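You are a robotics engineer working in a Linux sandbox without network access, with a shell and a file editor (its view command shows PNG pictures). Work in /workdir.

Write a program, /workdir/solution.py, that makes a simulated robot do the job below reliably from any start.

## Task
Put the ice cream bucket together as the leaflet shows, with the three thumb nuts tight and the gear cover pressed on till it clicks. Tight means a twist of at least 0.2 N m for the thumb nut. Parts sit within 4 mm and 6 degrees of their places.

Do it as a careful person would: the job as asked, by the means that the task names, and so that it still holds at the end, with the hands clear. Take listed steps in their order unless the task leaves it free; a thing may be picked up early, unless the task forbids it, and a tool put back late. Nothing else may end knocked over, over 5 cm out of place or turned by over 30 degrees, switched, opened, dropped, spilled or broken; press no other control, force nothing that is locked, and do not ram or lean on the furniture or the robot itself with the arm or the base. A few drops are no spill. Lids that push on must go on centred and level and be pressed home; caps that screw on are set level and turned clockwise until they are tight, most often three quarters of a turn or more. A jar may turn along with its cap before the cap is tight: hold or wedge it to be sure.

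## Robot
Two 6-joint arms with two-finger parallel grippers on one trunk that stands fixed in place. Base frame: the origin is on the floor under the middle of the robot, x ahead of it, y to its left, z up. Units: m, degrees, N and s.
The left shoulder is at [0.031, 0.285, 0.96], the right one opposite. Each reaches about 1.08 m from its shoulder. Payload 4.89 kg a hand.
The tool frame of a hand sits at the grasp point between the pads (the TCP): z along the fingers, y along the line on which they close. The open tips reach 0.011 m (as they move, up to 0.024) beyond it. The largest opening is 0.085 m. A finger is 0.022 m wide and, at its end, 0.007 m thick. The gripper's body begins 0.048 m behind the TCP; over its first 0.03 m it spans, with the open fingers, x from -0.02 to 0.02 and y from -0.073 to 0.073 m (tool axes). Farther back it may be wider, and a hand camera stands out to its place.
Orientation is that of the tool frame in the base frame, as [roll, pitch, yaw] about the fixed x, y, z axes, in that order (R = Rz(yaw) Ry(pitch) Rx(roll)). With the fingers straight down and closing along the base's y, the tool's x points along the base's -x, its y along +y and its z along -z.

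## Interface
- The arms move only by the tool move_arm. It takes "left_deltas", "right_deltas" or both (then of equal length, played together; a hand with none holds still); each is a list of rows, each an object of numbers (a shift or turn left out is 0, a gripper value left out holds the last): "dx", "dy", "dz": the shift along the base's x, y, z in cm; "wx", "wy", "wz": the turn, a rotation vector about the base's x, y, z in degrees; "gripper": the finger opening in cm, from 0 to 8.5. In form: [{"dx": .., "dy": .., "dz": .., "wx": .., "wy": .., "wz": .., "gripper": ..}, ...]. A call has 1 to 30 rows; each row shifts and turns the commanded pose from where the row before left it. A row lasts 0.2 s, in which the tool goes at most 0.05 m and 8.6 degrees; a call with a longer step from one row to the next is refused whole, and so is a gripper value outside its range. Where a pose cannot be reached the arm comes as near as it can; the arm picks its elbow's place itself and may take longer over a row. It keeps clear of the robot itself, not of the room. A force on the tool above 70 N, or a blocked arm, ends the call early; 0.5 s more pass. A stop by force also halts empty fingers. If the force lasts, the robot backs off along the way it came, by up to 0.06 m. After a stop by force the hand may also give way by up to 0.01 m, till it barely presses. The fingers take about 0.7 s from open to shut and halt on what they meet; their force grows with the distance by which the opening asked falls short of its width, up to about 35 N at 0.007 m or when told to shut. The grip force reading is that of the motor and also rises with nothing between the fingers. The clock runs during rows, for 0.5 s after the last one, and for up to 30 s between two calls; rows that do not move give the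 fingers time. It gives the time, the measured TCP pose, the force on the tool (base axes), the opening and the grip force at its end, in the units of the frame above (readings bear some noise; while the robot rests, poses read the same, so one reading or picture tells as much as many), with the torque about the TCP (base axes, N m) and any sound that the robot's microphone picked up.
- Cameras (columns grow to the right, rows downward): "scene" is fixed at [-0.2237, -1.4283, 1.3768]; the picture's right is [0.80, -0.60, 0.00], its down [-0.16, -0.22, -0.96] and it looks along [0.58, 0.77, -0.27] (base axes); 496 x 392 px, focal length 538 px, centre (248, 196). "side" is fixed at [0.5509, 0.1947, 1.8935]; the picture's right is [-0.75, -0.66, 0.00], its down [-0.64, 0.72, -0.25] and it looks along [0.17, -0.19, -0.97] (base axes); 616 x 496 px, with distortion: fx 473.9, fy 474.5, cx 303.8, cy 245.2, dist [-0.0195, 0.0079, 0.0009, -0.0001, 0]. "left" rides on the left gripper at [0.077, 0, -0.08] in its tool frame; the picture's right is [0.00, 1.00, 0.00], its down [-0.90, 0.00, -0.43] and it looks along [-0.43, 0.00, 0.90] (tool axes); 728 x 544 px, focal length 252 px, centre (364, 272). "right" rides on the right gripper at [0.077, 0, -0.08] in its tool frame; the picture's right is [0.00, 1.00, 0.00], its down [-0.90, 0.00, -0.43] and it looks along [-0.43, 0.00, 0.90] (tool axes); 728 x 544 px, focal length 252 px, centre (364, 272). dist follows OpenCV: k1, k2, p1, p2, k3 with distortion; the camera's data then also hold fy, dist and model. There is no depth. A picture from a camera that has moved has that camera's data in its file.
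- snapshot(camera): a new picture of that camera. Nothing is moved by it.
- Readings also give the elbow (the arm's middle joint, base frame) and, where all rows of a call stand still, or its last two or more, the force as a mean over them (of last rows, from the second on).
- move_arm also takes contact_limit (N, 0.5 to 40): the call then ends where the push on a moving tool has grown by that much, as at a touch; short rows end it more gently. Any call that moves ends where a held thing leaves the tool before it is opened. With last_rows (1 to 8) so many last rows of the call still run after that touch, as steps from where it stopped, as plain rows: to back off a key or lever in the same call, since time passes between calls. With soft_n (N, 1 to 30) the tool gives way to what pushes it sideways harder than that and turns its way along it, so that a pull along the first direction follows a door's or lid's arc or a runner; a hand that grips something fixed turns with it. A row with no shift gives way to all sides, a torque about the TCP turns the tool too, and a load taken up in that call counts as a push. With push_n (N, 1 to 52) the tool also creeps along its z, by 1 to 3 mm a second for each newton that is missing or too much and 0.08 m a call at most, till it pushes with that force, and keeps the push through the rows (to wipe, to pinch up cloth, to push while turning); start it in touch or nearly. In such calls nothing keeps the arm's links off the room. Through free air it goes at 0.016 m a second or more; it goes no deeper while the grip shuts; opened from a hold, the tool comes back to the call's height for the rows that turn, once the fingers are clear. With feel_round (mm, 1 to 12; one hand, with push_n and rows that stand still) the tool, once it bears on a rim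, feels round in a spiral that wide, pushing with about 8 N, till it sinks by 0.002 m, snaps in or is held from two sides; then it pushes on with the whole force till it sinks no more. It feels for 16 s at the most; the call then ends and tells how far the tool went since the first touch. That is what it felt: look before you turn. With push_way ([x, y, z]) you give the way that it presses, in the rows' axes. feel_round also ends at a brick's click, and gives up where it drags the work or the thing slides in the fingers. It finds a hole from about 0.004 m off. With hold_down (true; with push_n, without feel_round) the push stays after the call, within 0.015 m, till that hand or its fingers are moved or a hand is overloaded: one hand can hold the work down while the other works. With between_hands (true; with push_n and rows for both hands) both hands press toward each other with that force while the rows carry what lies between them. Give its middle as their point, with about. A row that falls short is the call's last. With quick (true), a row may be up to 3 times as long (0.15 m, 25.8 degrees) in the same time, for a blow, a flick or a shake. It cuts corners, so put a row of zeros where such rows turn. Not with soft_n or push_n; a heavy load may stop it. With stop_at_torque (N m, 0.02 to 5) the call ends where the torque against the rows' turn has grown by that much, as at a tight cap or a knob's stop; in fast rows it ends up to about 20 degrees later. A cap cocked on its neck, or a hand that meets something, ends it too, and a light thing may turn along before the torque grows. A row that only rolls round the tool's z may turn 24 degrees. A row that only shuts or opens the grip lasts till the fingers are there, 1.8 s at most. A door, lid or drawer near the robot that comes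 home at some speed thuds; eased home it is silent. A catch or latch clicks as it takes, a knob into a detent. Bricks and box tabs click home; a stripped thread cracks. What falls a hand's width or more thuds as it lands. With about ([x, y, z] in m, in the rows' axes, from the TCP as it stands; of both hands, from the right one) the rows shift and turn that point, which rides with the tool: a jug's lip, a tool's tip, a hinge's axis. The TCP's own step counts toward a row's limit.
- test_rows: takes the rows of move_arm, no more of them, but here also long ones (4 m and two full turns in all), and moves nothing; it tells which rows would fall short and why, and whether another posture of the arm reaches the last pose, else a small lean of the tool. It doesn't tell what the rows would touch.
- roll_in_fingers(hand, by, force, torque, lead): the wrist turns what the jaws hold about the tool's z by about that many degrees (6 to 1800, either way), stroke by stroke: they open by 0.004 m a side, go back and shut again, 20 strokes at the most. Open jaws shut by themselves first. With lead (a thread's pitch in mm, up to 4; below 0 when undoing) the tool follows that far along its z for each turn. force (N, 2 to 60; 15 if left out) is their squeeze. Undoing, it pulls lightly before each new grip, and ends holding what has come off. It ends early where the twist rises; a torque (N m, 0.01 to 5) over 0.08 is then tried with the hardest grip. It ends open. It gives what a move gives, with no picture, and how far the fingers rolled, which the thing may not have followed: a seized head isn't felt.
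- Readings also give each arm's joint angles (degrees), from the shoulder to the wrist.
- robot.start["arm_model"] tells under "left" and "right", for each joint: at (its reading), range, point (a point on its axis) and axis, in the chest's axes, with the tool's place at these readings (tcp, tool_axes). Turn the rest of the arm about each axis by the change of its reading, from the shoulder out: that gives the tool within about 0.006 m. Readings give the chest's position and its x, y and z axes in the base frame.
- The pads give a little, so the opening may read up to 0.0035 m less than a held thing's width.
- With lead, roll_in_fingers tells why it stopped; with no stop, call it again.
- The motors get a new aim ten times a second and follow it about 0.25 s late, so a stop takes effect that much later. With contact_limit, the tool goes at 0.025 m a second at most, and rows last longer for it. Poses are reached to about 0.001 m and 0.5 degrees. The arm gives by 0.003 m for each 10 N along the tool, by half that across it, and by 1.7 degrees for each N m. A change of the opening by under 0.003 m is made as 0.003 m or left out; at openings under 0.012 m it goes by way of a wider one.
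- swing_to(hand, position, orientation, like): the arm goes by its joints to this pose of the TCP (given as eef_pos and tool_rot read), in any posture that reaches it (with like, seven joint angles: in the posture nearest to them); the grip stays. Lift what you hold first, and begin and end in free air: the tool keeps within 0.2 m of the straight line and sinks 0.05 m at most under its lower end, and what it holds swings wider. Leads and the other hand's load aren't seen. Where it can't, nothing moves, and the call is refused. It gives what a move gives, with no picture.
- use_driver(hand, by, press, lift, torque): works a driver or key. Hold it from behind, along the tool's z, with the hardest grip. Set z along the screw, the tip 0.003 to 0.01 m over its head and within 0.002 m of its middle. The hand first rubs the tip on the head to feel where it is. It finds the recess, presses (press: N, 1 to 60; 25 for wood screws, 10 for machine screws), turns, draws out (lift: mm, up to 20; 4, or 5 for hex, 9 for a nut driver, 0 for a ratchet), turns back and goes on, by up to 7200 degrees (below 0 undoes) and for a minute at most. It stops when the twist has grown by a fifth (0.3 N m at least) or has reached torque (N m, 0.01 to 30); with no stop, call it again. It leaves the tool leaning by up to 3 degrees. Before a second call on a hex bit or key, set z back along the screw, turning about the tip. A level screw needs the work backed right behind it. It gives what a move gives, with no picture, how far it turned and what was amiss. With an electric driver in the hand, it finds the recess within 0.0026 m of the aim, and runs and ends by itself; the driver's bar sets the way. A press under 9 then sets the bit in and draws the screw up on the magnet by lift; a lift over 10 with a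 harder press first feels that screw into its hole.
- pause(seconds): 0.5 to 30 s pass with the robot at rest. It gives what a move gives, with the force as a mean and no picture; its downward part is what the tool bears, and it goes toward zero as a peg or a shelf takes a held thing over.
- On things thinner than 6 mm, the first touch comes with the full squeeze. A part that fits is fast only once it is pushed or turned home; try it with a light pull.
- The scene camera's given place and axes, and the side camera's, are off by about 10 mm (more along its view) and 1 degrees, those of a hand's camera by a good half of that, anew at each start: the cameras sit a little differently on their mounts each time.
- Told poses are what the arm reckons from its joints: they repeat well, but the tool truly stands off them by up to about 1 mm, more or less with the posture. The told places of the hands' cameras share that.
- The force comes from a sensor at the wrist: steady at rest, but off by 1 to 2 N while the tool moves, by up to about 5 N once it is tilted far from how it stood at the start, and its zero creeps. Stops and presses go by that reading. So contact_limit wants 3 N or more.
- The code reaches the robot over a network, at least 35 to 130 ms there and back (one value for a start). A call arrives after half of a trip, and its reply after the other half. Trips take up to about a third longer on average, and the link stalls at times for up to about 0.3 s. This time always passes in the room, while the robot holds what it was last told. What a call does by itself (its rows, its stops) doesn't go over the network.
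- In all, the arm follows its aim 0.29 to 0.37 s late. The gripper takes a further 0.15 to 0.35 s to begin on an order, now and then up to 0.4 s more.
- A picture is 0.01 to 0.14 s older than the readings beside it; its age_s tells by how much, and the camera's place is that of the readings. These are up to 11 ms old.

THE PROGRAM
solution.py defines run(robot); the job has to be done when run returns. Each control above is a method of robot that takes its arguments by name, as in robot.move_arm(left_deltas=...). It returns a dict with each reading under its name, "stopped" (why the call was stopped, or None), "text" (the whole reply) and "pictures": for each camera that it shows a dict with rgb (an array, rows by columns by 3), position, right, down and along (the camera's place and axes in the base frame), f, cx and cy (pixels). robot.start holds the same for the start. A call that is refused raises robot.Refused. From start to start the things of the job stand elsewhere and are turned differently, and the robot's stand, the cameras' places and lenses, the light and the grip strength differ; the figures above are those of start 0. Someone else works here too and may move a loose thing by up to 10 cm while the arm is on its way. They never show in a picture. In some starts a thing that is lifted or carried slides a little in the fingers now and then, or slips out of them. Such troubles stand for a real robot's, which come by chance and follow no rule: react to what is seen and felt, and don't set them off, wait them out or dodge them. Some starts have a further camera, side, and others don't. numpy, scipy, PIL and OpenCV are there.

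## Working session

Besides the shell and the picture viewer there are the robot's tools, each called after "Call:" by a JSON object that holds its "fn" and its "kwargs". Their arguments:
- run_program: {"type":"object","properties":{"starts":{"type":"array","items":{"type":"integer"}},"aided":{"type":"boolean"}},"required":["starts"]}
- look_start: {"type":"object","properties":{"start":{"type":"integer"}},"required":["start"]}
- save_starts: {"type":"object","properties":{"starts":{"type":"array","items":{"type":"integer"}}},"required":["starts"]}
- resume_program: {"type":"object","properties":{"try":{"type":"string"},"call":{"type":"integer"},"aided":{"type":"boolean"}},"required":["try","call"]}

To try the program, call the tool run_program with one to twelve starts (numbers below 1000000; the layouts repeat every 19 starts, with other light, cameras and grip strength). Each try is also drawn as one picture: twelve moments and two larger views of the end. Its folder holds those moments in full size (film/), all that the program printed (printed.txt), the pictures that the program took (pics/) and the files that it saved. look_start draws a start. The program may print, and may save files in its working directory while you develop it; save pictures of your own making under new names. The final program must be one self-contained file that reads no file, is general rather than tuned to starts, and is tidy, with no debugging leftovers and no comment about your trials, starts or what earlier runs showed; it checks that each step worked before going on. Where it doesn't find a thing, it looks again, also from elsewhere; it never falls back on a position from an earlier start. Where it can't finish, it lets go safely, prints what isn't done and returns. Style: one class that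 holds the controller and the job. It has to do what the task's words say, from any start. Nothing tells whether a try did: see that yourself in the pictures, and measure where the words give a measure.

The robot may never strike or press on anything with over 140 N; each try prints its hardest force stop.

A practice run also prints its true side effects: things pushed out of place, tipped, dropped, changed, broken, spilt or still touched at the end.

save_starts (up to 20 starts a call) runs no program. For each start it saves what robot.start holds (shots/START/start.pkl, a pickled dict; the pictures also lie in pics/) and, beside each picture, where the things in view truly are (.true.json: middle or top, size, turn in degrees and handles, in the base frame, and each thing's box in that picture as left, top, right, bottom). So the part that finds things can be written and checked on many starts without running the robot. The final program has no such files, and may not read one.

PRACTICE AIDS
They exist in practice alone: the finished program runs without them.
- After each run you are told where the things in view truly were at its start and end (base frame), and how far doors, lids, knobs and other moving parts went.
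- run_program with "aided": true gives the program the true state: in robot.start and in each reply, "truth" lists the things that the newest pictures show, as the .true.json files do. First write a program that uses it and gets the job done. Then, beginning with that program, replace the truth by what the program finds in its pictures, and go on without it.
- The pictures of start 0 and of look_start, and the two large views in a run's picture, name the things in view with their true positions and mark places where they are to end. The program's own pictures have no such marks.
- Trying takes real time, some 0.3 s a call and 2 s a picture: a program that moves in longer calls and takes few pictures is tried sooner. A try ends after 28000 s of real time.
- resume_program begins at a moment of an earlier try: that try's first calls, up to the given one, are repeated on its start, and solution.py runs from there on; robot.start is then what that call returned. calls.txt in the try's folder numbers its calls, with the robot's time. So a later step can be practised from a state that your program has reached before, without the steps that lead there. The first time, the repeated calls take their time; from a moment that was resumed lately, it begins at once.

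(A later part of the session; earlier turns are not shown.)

```bash
cd /workdir && ls && ls dev src runs | head -100 && wc -l src/*.py && cat dev/build.sh
```

```text
dev
pics
runs
shots
solution.py
src
start0
dev:
ba.pkl
ba.py
ba1.py
ba2.py
base.py
build.sh
cal004.pkl
crop.py
debug.py
e1.py
e2.py
e3.py
e4.py
e5.py
e6.py
e7.py
e8.py
e9.py
ed.py
fake.py
geo.py
grip.py
lib.py
meas.py
mont.py
ov2.py
overlay.py
probe1.py
probe2.py
shapes0.py
shapes1.py
siftcal.py
t1.py
t2.py
t3.py
t4.py
t5.py

runs:
002_start0
003_start0
004_start0
004_start3
004_start8
005_start0
006_start12
007_start12
008_start12
009_start12
010_start12
011_start20
011_start22
011_start23
011_start24
011_start25
011_start26
011_start27
011_start28
011_start29
011_start33
012_start13
012_start14
012_start3
012_start4
013_start4
014_start13
014_start14
014_start3
014_start4
015_start0
015_start1
015_start10
015_start11
015_start12
015_start15
015_start2
015_start5
015_start6
015_start7
015_start8
015_start9

src:
a_geo.py
b_parts.py
c_arm.py
d_plan.py
e_see.py
f_job.py
  184 src/a_geo.py
   52 src/b_parts.py
   95 src/c_arm.py
   91 src/d_plan.py
  428 src/e_see.py
  727 src/f_job.py
 1577 total
#!/bin/bash
cd /workdir; cat src/a_geo.py src/b_parts.py src/c_arm.py src/d_plan.py src/e_see.py src/f_job.py "$@" > solution.py; python -c "import ast;ast.parse(open('solution.py').read())"; wc -l solution.py
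```

```bash
cd /workdir && cat src/f_job.py
```

```text
# ---------------------------------------------------------------- the controller and the job

class Mishap(Exception):
    """A step went wrong in a way that a new try may mend; lost: a thing that is not where it was."""

    def __init__(self, text, lost=None):
        super().__init__(text)
        self.lost = lost


class Impasse(Exception):
    """The job can't go on."""


class Assembler:
    def __init__(self, robot):
        self.robot, self.now = robot, dict(robot.start)
        self.lenses = {}
        for hand in HANDS:
            told = inverse(self.tool(hand)) @ told_camera(robot.start['pictures'][hand])
            self.lenses[hand] = SimpleNamespace(told=told, mount=told.copy())
        self.hand = 'right'     # the hand at work; the other one waits aside
        self.load = None        # the thing in that hand, and its pose in the tool's frame
        self.things = []        # all that has been found
        self.built = []         # the bucket and what is fitted to it
        self.table = None
        self.sounds = []

    # ------------------------------------------------------------ moving

    def tool(self, hand=None):
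        roll, pitch, yaw = self.now[f'{hand or self.hand}_tool_rot']
        return pose(self.now[f'{hand or self.hand}_eef_pos'], yaw, pitch, roll)

    def gap(self):
        return self.now[f'{self.hand}_finger_gap']

    def call(self, control, **arguments):
        """Runs a control and takes in its readings; gives why it stopped early, if it did."""
        try:
            reply = getattr(self.robot, control)(**arguments)
        except self.robot.Refused as refusal:
            raise Mishap(f'{control} was refused: {refusal}')
        self.now.update(reply)
        self.sounds += [line for line in reply['text'].splitlines() if line.startswith('heard')]
        if self.load and self.gap() < 0.002:
            kind, self.load = self.load.thing.kind, None
            raise Mishap(f'the {kind} slipped out of the fingers')
        if self.load:
            self.relocate(self.load.thing, self.tool() @ self.load.pose)
        return reply['stopped']

    def relocate(self, thing, place):
        """Notes a thing's new pose; what is fitted to the bucket goes along with it."""
        motion = place @ inverse(thing.pose)
        for part in self.built if thing.kind == 'bucket' else [thing]:
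            part.pose = motion @ part.pose

    def follow(self, path, gap=None, **options):
        """Moves the hand through poses that are a row apart; tells whether it got to the end."""
        path = path + path[-1:] * SETTLING_ROWS
        for first in range(0, len(path), 30):
            some = path[first:first + 30]
            steps = [difference(b, a) for a, b in zip([path[first - 1] if first else self.tool()] + some, some)]
            rows = [dict(zip(('dx', 'dy', 'dz', 'wx', 'wy', 'wz'), np.r_[100 * step[:3], np.degrees(step[3:])].tolist()))
                    for step in steps]
            if gap is not None:
                rows[0]['gripper'] = 100 * gap
            if self.call('move_arm', **{f'{self.hand}_deltas': rows}, **options):
                return False
        return True

    def move(self, goal, pace=0.02, **options):
        return self.follow(glide(self.tool(), goal, pace), **options)

    def grip(self, gap):
        self.call('move_arm', **{f'{self.hand}_deltas': [dict(gripper=100 * gap)]})

    def bulk(self, gap, load):
        """Points all over a hand and what it holds, in the tool's frame."""
        skin = hand_skin(round(gap * 1000))
        return np.r_[skin, carry(load.pose, SKINS[load.thing.kind])] if load else skin

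    def room(self, hand, tool, bulk, spared=()):
        """The arm's least distance to the table and the things but the spared ones, and to the clutter."""
        balls = posture(hand, tool).balls
        points, radii = np.r_[carry(tool, bulk), balls], np.r_[np.zeros(len(bulk)), np.full(len(balls), 0.055)]
        least = min(0.04, 4 * (points[:, 2] - radii - TABLE).min() + 0.006)
        for thing in self.things:
            if thing not in spared:
                local = carry(inverse(thing.pose), points)
                low, high = BOUNDS[thing.kind]
                near = np.maximum(low - local, local - high).max(1) - radii < least
                if near.any():
                    least = min(least, (distance_to(SOLIDS[thing.kind], local[near]) - radii[near]).min())
        if not self.table:
            return least, 0.04
        return least, (np.maximum(on_map(self.table, self.table.apart, points), points[:, 2] - TABLE - CLUTTER_HEIGHT) - radii).min()

    def aloft(self, tool, bulk):
        """The pose raised so far that the bulk passes over everything on the table."""
        top = max([TABLE + 0.175] + [skin_now(thing)[:, 2].max() for thing in self.built])
        return raised(tool, max(0, top + 0.025 - carry(tool, bulk)[:, 2].min()))

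    def routes(self, goal, bulk):
        """Lists of corners on ways to a pose, the plainest first."""
        start = self.tool()
        steps = [pose(turn(UP, yaw) @ (0.05, 0, 0)) for yaw in range(0, 360, 60)]
        for leave, arrive in [(pose(), pose())] + [(step, pose()) for step in steps] + [(pose(), step) for step in steps]:
            for extra in (0, 0.05, -0.06):
                a, b = leave @ start, arrive @ goal
                over = [raised(end, max(0, self.aloft(end, bulk)[2, 3] - end[2, 3] + extra)) for end in (a, b)]
                yield [start, a, *over, b, goal]

    def travel(self, goal, gap=None):
        """Goes to a pose over the top of things, on the first route that leaves enough room."""
        hand, spared = self.hand, [self.load.thing] if self.load else []
        bulk = self.bulk(max(self.gap(), gap or 0), self.load)
        ends = [(end[:3, 3], self.room(hand, end, bulk, spared)) for end in (self.tool(), goal)]
        best, best_lack = None, math.inf
        for corners in self.routes(goal, bulk):
            for long_way in (False, True):
                path = [drawn_in(hand, tool) for leg, (a, b) in enumerate(zip(corners, corners[1:])) if not np.allclose(a, b)
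                        for tool in glide(a, b, 0.04, long_way and leg == 2)] or [goal]
                postures = [posture(hand, tool) for tool in corners[:1] + path]
                if all(p.reached for p in postures[1:]) and abs(np.diff([p.angles for p in postures], axis=0)).max() < 60:
                    break
            else:
                continue
            lack = 0
            for tool in path:
                wanted = np.min([(0.025, 0.025)] + [np.array(room) + 0.25 * np.linalg.norm(tool[:3, 3] - end) for end, room in ends], axis=0)
                room = self.room(hand, tool, bulk, spared)
                lack = max(lack, *(wanted - room), math.inf if room[0] < min(0.002, wanted[0] - 0.002) else 0)
            if lack < best_lack:
                best, best_lack = path, lack
            if lack < 0.004:
                break
        if best is None:
            raise Mishap('there is no clear way for the arm')
        if not self.follow([tool for a, b in zip([self.tool()] + best, best) for tool in glide(a, b, 0.048)], gap):
            raise Mishap('the arm was stopped on its way')

    def park(self):
        self.travel(pose(np.array([0.45, 0.5, 1.08]) * mirror(self.hand)) @ DOWN, WIDEST)

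    def use(self, hand):
        if hand != self.hand:
            self.park()
            self.hand = hand

    # ------------------------------------------------------------ looking

    def view(self):
        picture = self.robot.snapshot(camera=self.hand)['pictures'][self.hand]
        return make_view(picture, self.hand, self.gap(), self.lenses[self.hand])

    def survey(self, round_number):
        """Pictures of the whole table from both hands; each round takes them from other places."""
        views = []
        for hand in sorted(HANDS, key=lambda hand: hand == self.hand):
            self.use(hand)
            for x, y, z, yaw, tilt in SURVEY:
                place = np.array([x - 0.04 * round_number, y + (0, 0.1, -0.08)[round_number], z]) * mirror(hand)
                self.travel(drawn_in(hand, pose(place, (yaw + 25 * round_number) * mirror(hand)[1], 180 - tilt)), WIDEST)
                views.append(self.view())
        return views

    def take_stock(self):
        """Finds all parts, the true mounts of the hands' cameras, and what else stands on the table."""
        wanted = dict(bucket=1, frame=1, rest=1, can=1, lid=1, cover=1, dasher=1, gear=1, nut=3, crank=1)
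        for round_number in range(3):
            views = self.survey(round_number)
            if not round_number:
                for hand in HANDS:
                    find_pads([view for view in views if view.hand == hand])
                adjust(views, [], [], (3, 2, 2), list(self.lenses.values()))
            sweep = new_sweep(views, *WORK_AREA)
            for kind in [kind for kind in wanted if wanted[kind]]:
                found = search(sweep, kind, self.things, wanted[kind])
                self.things += found
                wanted[kind] -= len(found)
            missing = [kind for kind in wanted if wanted[kind] and kind != 'rest']
            if len(missing) < 4 and not self.table:
                adjust(views, [standing(thing, 3) for thing in self.things], self.things, (3, 2, 2, 1.5), list(self.lenses.values()))
            if not missing or len(missing) < 4 and not self.table:
                self.table = map_table(sweep, self.things)
            if not missing:
                self.built = self.loose('bucket')
                return
        raise Impasse(f'not found: {", ".join(missing)}')

    def loose(self, kind=None):
        return [thing for thing in self.things if kind in (None, thing.kind) and thing not in self.built]

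    def views_round(self, point, distance):
        """Goes round a point and gives one view of it after another, from wherever the arm reaches."""
        axis = self.tool()[:3, 0]
        tools = []
        for step in range(5):
            side = math.degrees(math.atan2(axis[1], axis[0])) + 72 * step
            tool = pose((*point[:2], TABLE), side + 180) @ DOWN @ pose((distance - 0.077, 0, 0))
            tool = drawn_in(self.hand, self.aloft(tool, hand_skin(85)))
            room, apart = self.room(self.hand, tool, hand_skin(85))
            if posture(self.hand, tool).reached and room > 0.015 and apart > 0.01:
                tools.append(tool)
        while tools:
            roll = posture(self.hand, self.tool()).angles[5]
            tools.sort(key=lambda tool: abs(posture(self.hand, tool).angles[5] - 0.8 * roll))
            self.travel(tools.pop(0), WIDEST)
            yield self.view()

    def look(self, target=None):
        """Takes a picture and corrects by it what is known of the load, the assembly and the loose things near by."""
        view = self.view()
        if self.load:
            self.fit_load(view)
        for thing in self.loose():
            if not (self.load and thing is self.load.thing):
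                self.check(view, thing, thing is target)
        if self.over_bucket(view.tool) and camera_of(view)[2, 3] > TABLE + 0.19:
            self.fit_assembly(view)
        return view

    def over_bucket(self, place):
        return np.linalg.norm((place - self.built[0].pose)[:2, 3]) < 0.14

    def fit_load(self, view):
        thing, axes = self.load.thing, view.tool[:3, :3]
        thing.pose = view.tool @ self.load.pose
        share, _ = refit([view], thing, self.things, (1.5, 1.5, 0.5), (1, 2, 1.5), axes)
        slid, slid_share = hunt([view], thing, self.things, (12, 1.5, 12), (2, 15, 3), axes, view.tool[:3, 3])
        if slid_share > max(0.4, share + (0.2 if thing.kind == 'nut' else 0.08)):
            thing.pose, share = slid, slid_share
        if share < 0.3:
            raise Mishap(f'the {thing.kind} does not show in the fingers as it should')
        self.load.pose = inverse(view.tool) @ thing.pose

    def fit_assembly(self, view):
        bucket = self.built[0]
        group = body(self.built, (2, 2, 0.4), (0.15, 0.15, 1.5))
        group.before = pose((*bucket.pose[:2, 3], TABLE), yaw_of(bucket.pose))
        for widths in ((5, 3), (2, 2, 1.5)):
            adjust([view], [group], self.things, widths)
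        rated = [agreement([view], thing, self.things) for thing in self.built]
        if sum((0.35 - share) * count for share, count in rated) > 15:
            self.relocate(bucket, group.before)
            raise Mishap('the bucket is not where it was', bucket)

    def check(self, view, thing, needed):
        """Makes sure that a loose thing in plain view is still there; follows it if it was moved."""
        seen = sightings([view], thing, self.things)
        if not seen or not needed and np.linalg.norm(middle_of(thing) - camera_of(view)[:3, 3]) > 0.33:
            return
        others = [other for other in self.things if other is not thing]
        trial = Thing(thing.kind, thing.pose)
        group = standing(trial, 2)
        for widths in ((5, 4, 3), (2, 2)):
            adjust([view], [group], others, widths)
        share, count = agreement([view], trial, others)
        if share < 0.5 and count > 30:
            twist = (2, 2, 3) if thing.kind == 'crank' else (0.1, 0.1, 3 if thing.kind in TURNED else 0.01)
            found = hunt([view], thing, self.things, (5, 5, 1), twist, np.eye(3), middle_of(thing))
            trial.pose, share = max((trial.pose, share), found, key=lambda rated: rated[1])
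        if share > 0.38:
            thing.pose = trial.pose if needed else thing.pose
        elif count > 30:
            before = middle_of(thing)
            found = self.search_near([view], thing)
            moved = np.linalg.norm(middle_of(thing) - before) > 0.008
            if moved and not self.load or needed and not found and share < 0.28:
                raise Mishap(f'the {thing.kind} is not where it was', thing)

    def search_near(self, views, thing, reach=0.15):
        """Looks for a thing on the table round its last known place; tells whether it was found."""
        middle = middle_of(thing)[:2]
        spread = reach + np.ptp(SKINS[thing.kind][:, :2]) / 2
        others = self.loose() if thing.kind == 'bucket' else [other for other in self.things if other is not thing]
        about_yaw = yaw_of(thing.pose) if thing.kind == 'bucket' else None
        for found in search(new_sweep(views, middle - spread, middle + spread), thing.kind, others, 1, about_yaw):
            if on_map(self.table, self.table.inside, middle_of(found)) > 0 and agreement(views, found, others)[1] > 25:
                self.relocate(thing, found.pose)
                return True
        return False

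    def search_on_seat(self, views, thing):
        """Looks for a part that was let go over the bucket on or near its seat; tells whether it was found."""
        if thing.kind in ('bucket', 'rest') or not self.over_bucket(thing.pose) or thing.pose[2, 3] < TABLE + 0.008:
< truncated lines 291-431 >
... not self.move(thing.pose @ plan.grip, 0.005, contact_limit=6):
                raise Mishap(f'the hand met something on its way to the {thing.kind}')
            self.look(thing)
            if np.linalg.norm(difference(thing.pose @ plan.grip, self.tool())[:3]) < 0.0015:
                break
        self.grip(0)
        if not max(0.002, part.width - 0.006) < self.gap() < part.width + 0.006:
            raise Mishap(f'the fingers did not close on the {thing.kind}')
        held = inverse(self.tool()) @ thing.pose
        self.load = SimpleNamespace(thing=thing, pose=pose((0, -carry(held, plan.grip[:3, 3])[1], 0)) @ held)

    def lift(self, height=0.05):
        self.move(drawn_in(self.hand, raised(self.tool(), height)), 0.012)
        self.look()

    def holding_at(self, place):
        """The tool's pose that puts the load at a pose."""
        return place @ inverse(self.load.pose)

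    def let_go(self):
        """Opens the fingers and takes them straight up off the thing."""
        gap = PARTS[self.load.thing.kind].release if self.load else self.gap() + 0.014
        self.load = None
        self.grip(min(WIDEST, max(gap, 0.022)))
        self.move(drawn_in(self.hand, raised(self.tool(), 0.045)), 0.012)

    def set_down(self, place):
        self.travel(self.holding_at(raised(place, 0.04)))
        self.look()
        self.move(self.holding_at(raised(place, 0.006)), 0.005, contact_limit=5)
        self.move(self.holding_at(raised(place, -0.004)), 0.002, contact_limit=4)
        thing = self.load.thing
        if thing.pose[2, 3] > place[2, 3] + 0.005:
            raise Mishap(f'the {thing.kind} met something on its way down')
        self.let_go()
        thing.pose = place
        self.look(thing)

    def shift_aside(self, thing, hands=HANDS, keep_off=(), yaws=ROUND):
        """Carries a loose thing to a free spot; if it can't be taken, moves the neighbour that hinders the hand."""
        plan = self.best_carry(thing, self.free_places(thing, hands, keep_off, yaws), 0.05)
        if plan:
            return self.attend(thing, lambda: (self.take(plan), self.lift(), self.set_down(plan.goal)))
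        neighbours = [other for other in self.loose() + self.built[:1] if other is not thing and other.kind != 'rest']
        neighbours.sort(key=lambda other: distance_to(SOLIDS[other.kind], carry(inverse(other.pose), [middle_of(thing)]))[0])
        around = middle_of(thing) + [turn(UP, yaw) @ (0.06, 0, 0.1) for yaw in ROUND]
        for other in neighbours[:3]:
            if other.kind == 'bucket' and self.bring_bucket_near(thing):
                return
            plan = other.kind != 'bucket' and self.best_carry(other, self.free_places(other, HANDS, [*keep_off, around]), 0.05)
            if plan:
                return self.attend(other, lambda: (self.take(plan), self.lift(), self.set_down(plan.goal)))
        raise Impasse(f'the {thing.kind} is out of reach')

    def attend(self, thing, action):
        """Does something with a thing; after a mishap, gets the hand free and finds things again."""
        try:
            action()
            return
        except Mishap as mishap:
            print(f'{mishap}; trying again')
            lost = mishap.lost
        for _ in range(3):
            try:
                self.free_hand()
                for some in [thing] if lost is None or lost is thing else [lost, thing]:
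                    self.find_again(some)
                return
            except Mishap as mishap:
                print(f'{mishap}; looking again')
        raise Impasse(f'the hand does not get back to the {thing.kind}')

    def free_hand(self):
        """Sets down what the hand holds, on a free spot or else right where it is, and draws back."""
        if self.load and self.load.thing.kind != 'bucket':
            try:
                return self.put_away()
            except Mishap as mishap:
                print(mishap)
            if self.load:
                self.move(raised(self.tool(), TABLE - self.tool()[2, 3]), 0.004, contact_limit=4)
        self.let_go()

    def put_away(self):
        """Sets what the hand holds back on the table."""
        thing = self.load.thing
        self.move(drawn_in(self.hand, self.aloft(self.tool(), self.bulk(self.gap(), self.load))), 0.005, contact_limit=12)
        grip = inverse(self.load.pose)
        rated = [(cost + effort(self.hand, place @ grip, 0.05)[0], place) for cost, place in self.free_places(thing, [self.hand])]
        for cost, place in sorted(rated, key=lambda r: r[0]):
            if cost < math.inf and self.crowding(self.hand, place @ grip, PARTS[thing.kind].release, thing) < 40:
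                return self.set_down(place)
        raise Mishap(f'there is no free spot for the {thing.kind}')

    # ------------------------------------------------------------ the steps of the job

    def bring_bucket_near(self, shunned=None):
        """Clears the way and pulls the bucket to where the hands get at all of it; tells whether that was needed."""
        bucket = self.built[0]
        for count in range(12):
            track, in_way = self.workplace(shunned)
            if np.allclose(track[0], track[-1]):
                return count > 0
            if in_way:
                ring = np.array([turn(UP, yaw) @ (0.135, 0, 0) for yaw in ROUND])
                self.shift_aside(in_way[0], keep_off=[(track[:, None] + ring).reshape(-1, 3)])
            else:
                self.attend(bucket, lambda: self.pull_bucket(track[-1] - track[0]))
        raise Impasse('the bucket could not be brought within reach')

    def pull_bucket(self, shift):
        bucket, plans = self.built[0], []
        for hand in HANDS:
            for grip, tilt in grips_of('bucket'):
                tool = bucket.pose @ grip
                lead = unit((tool[:3, 3] - bucket.pose[:3, 3])[:2]) @ unit(shift[:2])
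                if lead > 0.5 and tilt <= 30:
                    cost = tilt + 150 * (1 - lead) + sum(effort(hand, end, 0.05)[0] for end in (tool, pose(shift) @ tool))
                    if cost < math.inf:
                        cost += self.crowding(hand, tool, 0.036, bucket)
                        cost += sum(self.crowding(hand, pose(share * shift) @ tool, 0.036, *self.built) for share in (0.5, 1))
                        plans.append(SimpleNamespace(thing=bucket, hand=hand, grip=grip, cost=cost))
        plan = min(plans, key=lambda plan: plan.cost, default=None)
        if not plan or plan.cost == math.inf:
            raise Impasse('the bucket can not be taken by its rim')
        self.take(plan)
        pulled = self.move(pose(shift) @ self.tool(), 0.005, contact_limit=25)
        self.let_go()
        if not pulled:
            raise Mishap('the bucket met something')
        self.find_again(bucket)

    def line_up(self, place):
        """Brings the load to a pose that is given anew after each look; tells whether it met nothing."""
        for _ in range(3):
            if not self.move(self.holding_at(place()), 0.005, contact_limit=5):
                return False
            self.look()
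            off = difference(place(), self.load.thing.pose)
            if np.linalg.norm(off[:2]) < 0.0004 and np.linalg.norm(off[3:]) < 0.008:
                break
        return True

    def insert(self, stud, yaw):
        """Lowers the load onto its seat, lining it up by sight wherever the way gets narrow."""
        thing, kind = self.load.thing, self.load.thing.kind
        part = PARTS[kind]

        def over_seat(height):
            place = raised(self.seat_of(kind, stud, yaw), height)
            if kind in ('lid', 'frame') and height >= part.gates[0]:
                place[:2, 3] = self.seat_of('gear')[:2, 3]
            return place

        def height_left():
            return thing.pose[2, 3] - over_seat(part.proud)[2, 3]

        self.travel(self.holding_at(over_seat(part.gates[0] + 0.025)))
        self.look()
        for attempt in range(3):
            if all(self.line_up(lambda: over_seat(gate)) for gate in part.gates):
                self.sink(over_seat, part.gates[-1], part.proud)
            if attempt and height_left() > 0.003:
                self.call('move_arm', **{f'{self.hand}_deltas': [{}] * 3}, push_n=7, feel_round=3, push_way=[0, 0, -1])
                self.move(raised(self.tool(), -height_left() - 0.003), 0.003, contact_limit=5)
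            if height_left() < 0.003:
                return
            self.move(raised(self.tool(), part.gates[0] + 0.004 - part.proud - height_left()), 0.005, contact_limit=15)
            self.look()
        raise Mishap(f'the {kind} does not go in')

    def sink(self, over_seat, gate, proud):
        """The last stretch down: slowly through the gate and onto the seat."""
        heights = [gate]
        while heights[-1] > proud - 0.004:
            heights.append(heights[-1] - (0.005 if gate - 0.008 > heights[-1] > proud + 0.008 else 0.002))
        self.follow([self.holding_at(over_seat(height)) for height in heights[1:]], contact_limit=5)

    def sits(self, thing, stud, proud):
        """Whether a part is thought to be on its seat, at most so much too high."""
        seat = self.seat_of(thing.kind, stud)
        off = (thing.pose - seat)[:3, 3]
        askew = abs(wrap(yaw_of(thing.pose) - yaw_of(seat))) if PARTS[thing.kind].yaws == (0,) else 0
        return np.linalg.norm(off[:2]) < 0.0035 and -0.003 < off[2] < proud + 0.003 and max(askew, lean_of(thing.pose)) < 5

    def confirm(self, thing, stud):
        """Measures a part and the assembly from two sides, and makes sure that it sits where it belongs."""
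        views = list(islice(self.views_round(thing.pose[:3, 3], 0.1), 2))
        for view in views:
            self.fit_assembly(view)
        share, _ = refit(views, thing, self.things, 2, (2, 2, 2 if thing.kind in TURNED else 0.01))
        if share < 0.35 or not self.sits(thing, stud, 0):
            raise Mishap(f'the {thing.kind} does not sit right')

    def come_down_on(self, place, gap, thing):
        """Brings the handier hand, fingers straight down, to just over a pose; gives the tool's pose in that frame."""
        rated = [(effort(hand, place @ grip, 0.04)[0] + 5 * (hand != self.hand), hand, grip)
                 for hand in HANDS for grip in (pose(yaw=yaw) @ DOWN for yaw in ROUND)]
        cost, hand, grip = min(((cost + self.crowding(hand, place @ grip, gap, thing), hand, grip) for cost, hand, grip in rated),
                               key=lambda r: r[0])
        if cost == math.inf:
            raise Impasse(f'no hand gets at the {thing.kind}')
        self.use(hand)
        self.travel(raised(place @ grip, 0.035), gap)
        self.look()
        return grip

    def tighten(self, nut, stud):
        """Rolls a nut down its stud, between the fingers, till the twist has risen."""
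        def grip_place():
            seat = self.seat_of('nut', stud)
            return raised(seat, nut.pose[2, 3] - seat[2, 3] + PARTS['nut'].low + tip_reach(PARTS['nut'].width))

        centred = np.linalg.norm((self.tool() - grip_place())[:3, 3] * (1, 1, 0.4)) < 0.0012 and lean_of(self.tool()) > 178.5
        if not (self.load and centred):
            self.let_go()
            grip = self.come_down_on(grip_place(), PARTS['nut'].opening, nut)
            if not self.move(grip_place() @ grip, 0.005, contact_limit=6):
                raise Mishap('the hand met something on its way to the nut')
        self.load = None
        for _ in range(5):
            if 'torque' in (self.call('roll_in_fingers', hand=self.hand, by=1080, lead=NUT_PITCH, torque=NUT_TORQUE) or ''):
                nut.pose = self.seat_of('nut', stud)
                return self.let_go()
        raise Mishap('the nut does not get tight')

    def press_home(self, cover):
        """Presses the held cover down till it clicks; the finger tips come to bear on its top."""
        for force in (28, 40):
            if not self.clicked():
                self.call('move_arm', **{f'{self.hand}_deltas': [{}] * 12}, push_n=force)
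        if not self.clicked():
            raise Mishap('the cover did not click')
        cover.pose[2, 3] = self.seat_of('cover')[2, 3]
        self.load = None
        self.move(raised(self.tool(), 0.004), 0.002, gap=PARTS['cover'].release)

    def clicked(self):
        return any('snap' in sound or 'click' in sound for sound in self.sounds)

    def fit(self, thing, stud):
        """One try at fitting a part; where no grip serves for both taking and fitting it, it is brought nearer first."""
        kind, part = thing.kind, PARTS[thing.kind]
        if not self.sits(thing, stud, part.proud) or kind == 'cover' and not self.clicked():
            seats = [(0, self.seat_of(kind, stud, yaw)) for yaw in part.yaws]
            seat = seats[0][1]
            hands = [hand for hand in HANDS if reaches(hand, seat[:3, 3] + UP * (part.low + 0.04))] or HANDS
            if kind == 'cover' and not self.over_bucket(thing.pose) and not self.find_slot(thing):
                return self.shift_aside(thing, hands, yaws=ROUND[10:15])
            plan = self.best_carry(thing, seats, part.gates[0] + 0.03, part.tilt)
            if not plan:
                return self.shift_aside(thing, hands)
            self.take(plan)
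            self.lift(max(0.05, (seat[2, 3] + part.gates[0] - thing.pose[2, 3]) * self.over_bucket(thing.pose)))
            self.sounds.clear()
            self.insert(stud, yaw_of(plan.goal) - yaw_of(seat))
            if kind == 'cover':
                self.press_home(thing)
            if kind != 'nut':
                self.let_go()
        if kind == 'nut':
            self.tighten(thing, stud)
        self.confirm(thing, stud)
        self.built.append(thing)

    def install(self, kind, stud):
        count = len(self.built)
        for _ in range(10):
            if awkwardness(self.built[0].pose, 0) == math.inf:
                self.bring_bucket_near()
            seat = self.seat_of(kind, stud)
            thing = min(self.loose(kind), key=lambda thing: np.linalg.norm((thing.pose - seat)[:3, 3]))
            self.attend(thing, lambda: self.fit(thing, stud))
            if len(self.built) > count:
                return
        raise Impasse(f'the {kind} could not be fitted')

    def work(self):
        try:
            self.take_stock()
            self.bring_bucket_near()
            for kind, stud in STEPS:
                self.install(kind, stud)
                print(f'{kind} fitted')
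        except (Mishap, Impasse) as trouble:
            left = ', '.join(kind for kind, _ in STEPS[max(0, len(self.built) - 1):])
            print(f'{trouble}. Not done: {left}')
        try:
            if self.load or self.tool()[2, 3] < TABLE + 0.2:
                self.free_hand()
            self.park()
        except Mishap as mishap:
            print(f'{mishap}; the hand stays where it is')


def run(robot):
    Assembler(robot).work()
```

```bash
cd /workdir && sed -n 288,435p src/f_job.py
```

```text
    def search_on_seat(self, views, thing):
        """Looks for a part that was let go over the bucket on or near its seat; tells whether it was found."""
        if thing.kind in ('bucket', 'rest') or not self.over_bucket(thing.pose) or thing.pose[2, 3] < TABLE + 0.008:
            return False
        part, rated = PARTS[thing.kind], []
        others = [other for other in self.things if other is not thing]
        for height in np.arange(0.003, min(part.gates[0], 0.066), 0.012):
            place = pose((*thing.pose[:2, 3], TABLE + part.seat + height), yaw_of(thing.pose))
            twist = (10, 10, 8 if thing.kind in TURNED else 0.01)
            rated.append(hunt(views, Thing(thing.kind, place), others, (10, 10, 7), twist, np.eye(3), place[:3, 3]))
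        place, share = max(rated, key=lambda r: r[1])
        if share > 0.45:
            thing.pose = place
        return share > 0.45

    def find_again(self, thing):
        """Finds a thing anew, first round where it was, then on the whole table."""
        views = []
        for view in self.views_round(middle_of(thing), 0.11):
            views.append(view)
            if len(views) > 1 and (self.search_on_seat(views, thing) or self.search_near(views, thing)):
                return
        for round_number in range(3):
            if self.search_near(self.survey(round_number), thing, 0.55):
                return
        raise Impasse(f'the {thing.kind} is lost')

    def find_slot(self, cover):
        """Turns the cover's frame so that x points out of its slot; tells whether the slot was seen."""
        self.use(min(HANDS, key=lambda hand: posture(hand, raised(cover.pose, 0.2) @ DOWN).stretch))
        views = []
        for view in self.views_round(cover.pose[:3, 3], 0.19):
            self.check(view, cover, True)
            views.append(view)
            yaw = slot_of(views, cover, self.things)
            if yaw is not None:
                cover.pose = cover.pose @ pose(yaw=yaw)
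                facing = self.aloft(cover.pose @ pose((0.09, 0, 0), 180) @ DOWN, hand_skin(85))
                if posture(self.hand, facing).reached and min(self.room(self.hand, facing, hand_skin(85))) > 0.015:
                    self.travel(facing)
                    yaw = slot_of([self.look(cover)], cover, self.things)
                    cover.pose = cover.pose @ pose(yaw=yaw or 0)
                return True
        return False

    # ------------------------------------------------------------ planning

    def seat_of(self, kind, stud=None, yaw=0):
        """Where a part belongs, going by the parts that are already fitted."""
        part, bucket = PARTS[kind], self.built[0].pose
        host = next(thing for thing in self.built if thing.kind == part.host)
        place = carry(host.pose, UP * BOUNDS[host.kind][1][2] * (host.kind != 'frame'))
        if stud is not None:
            place = carry(host.pose @ pose(yaw=stud), (STUD_CIRCLE / 1000, 0, 0.17))
        return pose((*place[:2], bucket[2, 3] + part.seat), yaw + yaw_of(host.pose if host.kind == 'frame' else bucket))

    def crowding(self, hand, tool, gap, *spared):
        """What it costs for an open hand to come down to a pose among the other things."""
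        rooms = [self.room(hand, raised(tool, height), hand_skin(round(gap * 1000)), spared) for height in (0, 0.04)]
        room, apart = np.min(rooms, axis=0)
        return math.inf if room < 0.002 else 40 * max(0, 1 - room / 0.015) ** 2 + 1500 * max(0, 0.025 - apart)

    def best_carry(self, thing, goals, rise, most_tilt=60):
        """The cheapest hand, grip and goal (of those given, with their costs) to take and set down a thing, or None."""
        part, known = PARTS[thing.kind], {}

        def once(function, hand, tool, *more):
            key = (function.__name__, hand, (tool.round(4) + 0.0).tobytes())
            if key not in known:
                known[key] = function(hand, tool, *more)
            return known[key]

        picks = [(*effort(hand, thing.pose @ grip, 0.05), tilt, hand, grip)
                 for hand in HANDS for grip, tilt in grips_of(thing.kind) if tilt <= most_tilt]
        best, least = None, math.inf
        for cost, roll, tilt, hand, grip in sorted(picks, key=lambda pick: pick[0] + pick[2]):
            if cost + tilt + 12 >= least:
                break
            cost += tilt + self.crowding(hand, thing.pose @ grip, part.opening, thing)
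            for extra, goal in goals:
                if cost + extra + 12 >= least:
                    break
                more, last_roll = once(effort, hand, goal @ grip, rise)
                total = cost + extra + more + 0.04 * abs(last_roll - roll)
                if total < least:
                    total += once(self.crowding, hand, goal @ grip, part.release, thing)
                if total < least:
                    best, least = SimpleNamespace(thing=thing, hand=hand, grip=grip, goal=goal, cost=total), total
        return best

    def free_places(self, thing, hands, keep_off=(), yaws=ROUND):
        """Poses on free spots of the table at which one of the hands takes a thing with ease, with their costs."""
        resting = CRANK_POSES[1] if thing.kind == 'crank' else pose()
        resting = pose(carry(resting, np.mean(BOUNDS[thing.kind], axis=0)) * (-1, -1, 0)) @ resting
        resting = pose(UP * TABLE, yaw_of(thing.pose)) @ resting
        taken = [skin_now(other) for other in self.things if other is not thing] + list(keep_off)
        from_any, from_tall = (distances_from(footprints(self.table, [points[points[:, 2] > height] for points in taken]))
                               for height in (0, TABLE + 0.07))
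        spots = grid_of(*[np.arange(low, high, 0.025) for low, high in zip(*WORK_AREA)], [0])
        able = np.array([sum(reaches(hand, spot + UP * (TABLE + PARTS[thing.kind].low + 0.1)) for hand in hands) for spot in spots])
        spots, able, costs = spots[able > 0], able[able > 0], []
        for yaw in yaws:
            feet = spots[:, None] + carry(pose(yaw=yaw) @ resting, SKINS[thing.kind][::1 + len(SKINS[thing.kind]) // 100])
            near, tall, edge, clutter = (on_map(self.table, values, feet).min(1)
                                         for values in (from_any, from_tall, self.table.inside, self.table.apart))
            cost = 500 * np.max([0.045 - near, 0.075 - tall, 0.05 - edge, 0 * near], axis=0) - 5 * able
            cost += 40 * np.linalg.norm((spots - middle_of(thing))[:, :2], axis=1) + 10
            costs.append(np.where((near > 0.015) & (edge > 0.025) & (clutter > 0.09), cost, math.inf))
        order = np.argsort(np.min(costs, axis=0))
        places = [(cost[index], pose(spots[index], yaw) @ resting)
                  for index in np.r_[order[:8], order[8:60:4]] for yaw, cost in zip(yaws, costs) if cost[index] < math.inf]
        return sorted(places, key=lambda place: place[0])

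    def workplace(self, shunned):
        """The track on which the bucket comes within easy reach at the least trouble, and the things in its way."""
        bucket, rated = self.built[0].pose, []
        for shift in grid_of(np.arange(-14, 5) * 0.02, np.arange(-10, 11) * 0.02, [0]):
            place, length = pose(shift) @ bucket, np.linalg.norm(shift)
            cost = awkwardness(place)
            if shunned and np.linalg.norm((middle_of(shunned) - place[:3, 3])[:2]) < 0.17:
                continue
            if cost < math.inf and (not length or on_map(self.table, self.table.inside, place[:3, 3]) > 0.105):
                track = bucket[:3, 3] + np.outer(np.linspace(0, 1, 12), shift)
                in_way = [thing for thing in self.loose() if length and in_the_way(thing, track)]
                cost += sum(math.inf if thing.kind == 'rest' or thing is shunned else 1.2 if thing.kind in ('nut', 'gear') else 2 for thing in in_way)
                cost += 1.5 * (length > 0) + 8 * length + 60 * max(0, 0.21 - on_map(self.table, self.table.apart, place[:3, 3]))
                if cost < math.inf:
                    rated.append((cost, track, in_way))
        if not rated:
            raise Impasse('the bucket can not be brought within reach')
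        return min(rated, key=lambda r: r[0])[1:]

    # ------------------------------------------------------------ handling

    def take(self, plan):
        """Closes the hand on a thing, looking at it again and again on the way down."""
        thing, part = plan.thing, PARTS[plan.thing.kind]
        self.use(plan.hand)
        self.travel(drawn_in(self.hand, self.aloft(raised(thing.pose @ plan.grip, 0.05), self.bulk(part.opening, None))), part.opening)
        self.look(thing)
        self.travel(raised(thing.pose @ plan.grip, 0.05))
        self.look(thing)
        for _ in range(2):
            if not self.move(thing.pose @ plan.grip, 0.005, contact_limit=6):
                raise Mishap(f'the hand met something on its way to the {thing.kind}')
            self.look(thing)
            if np.linalg.norm(difference(thing.pose @ plan.grip, self.tool())[:3]) < 0.0015:
                break
```

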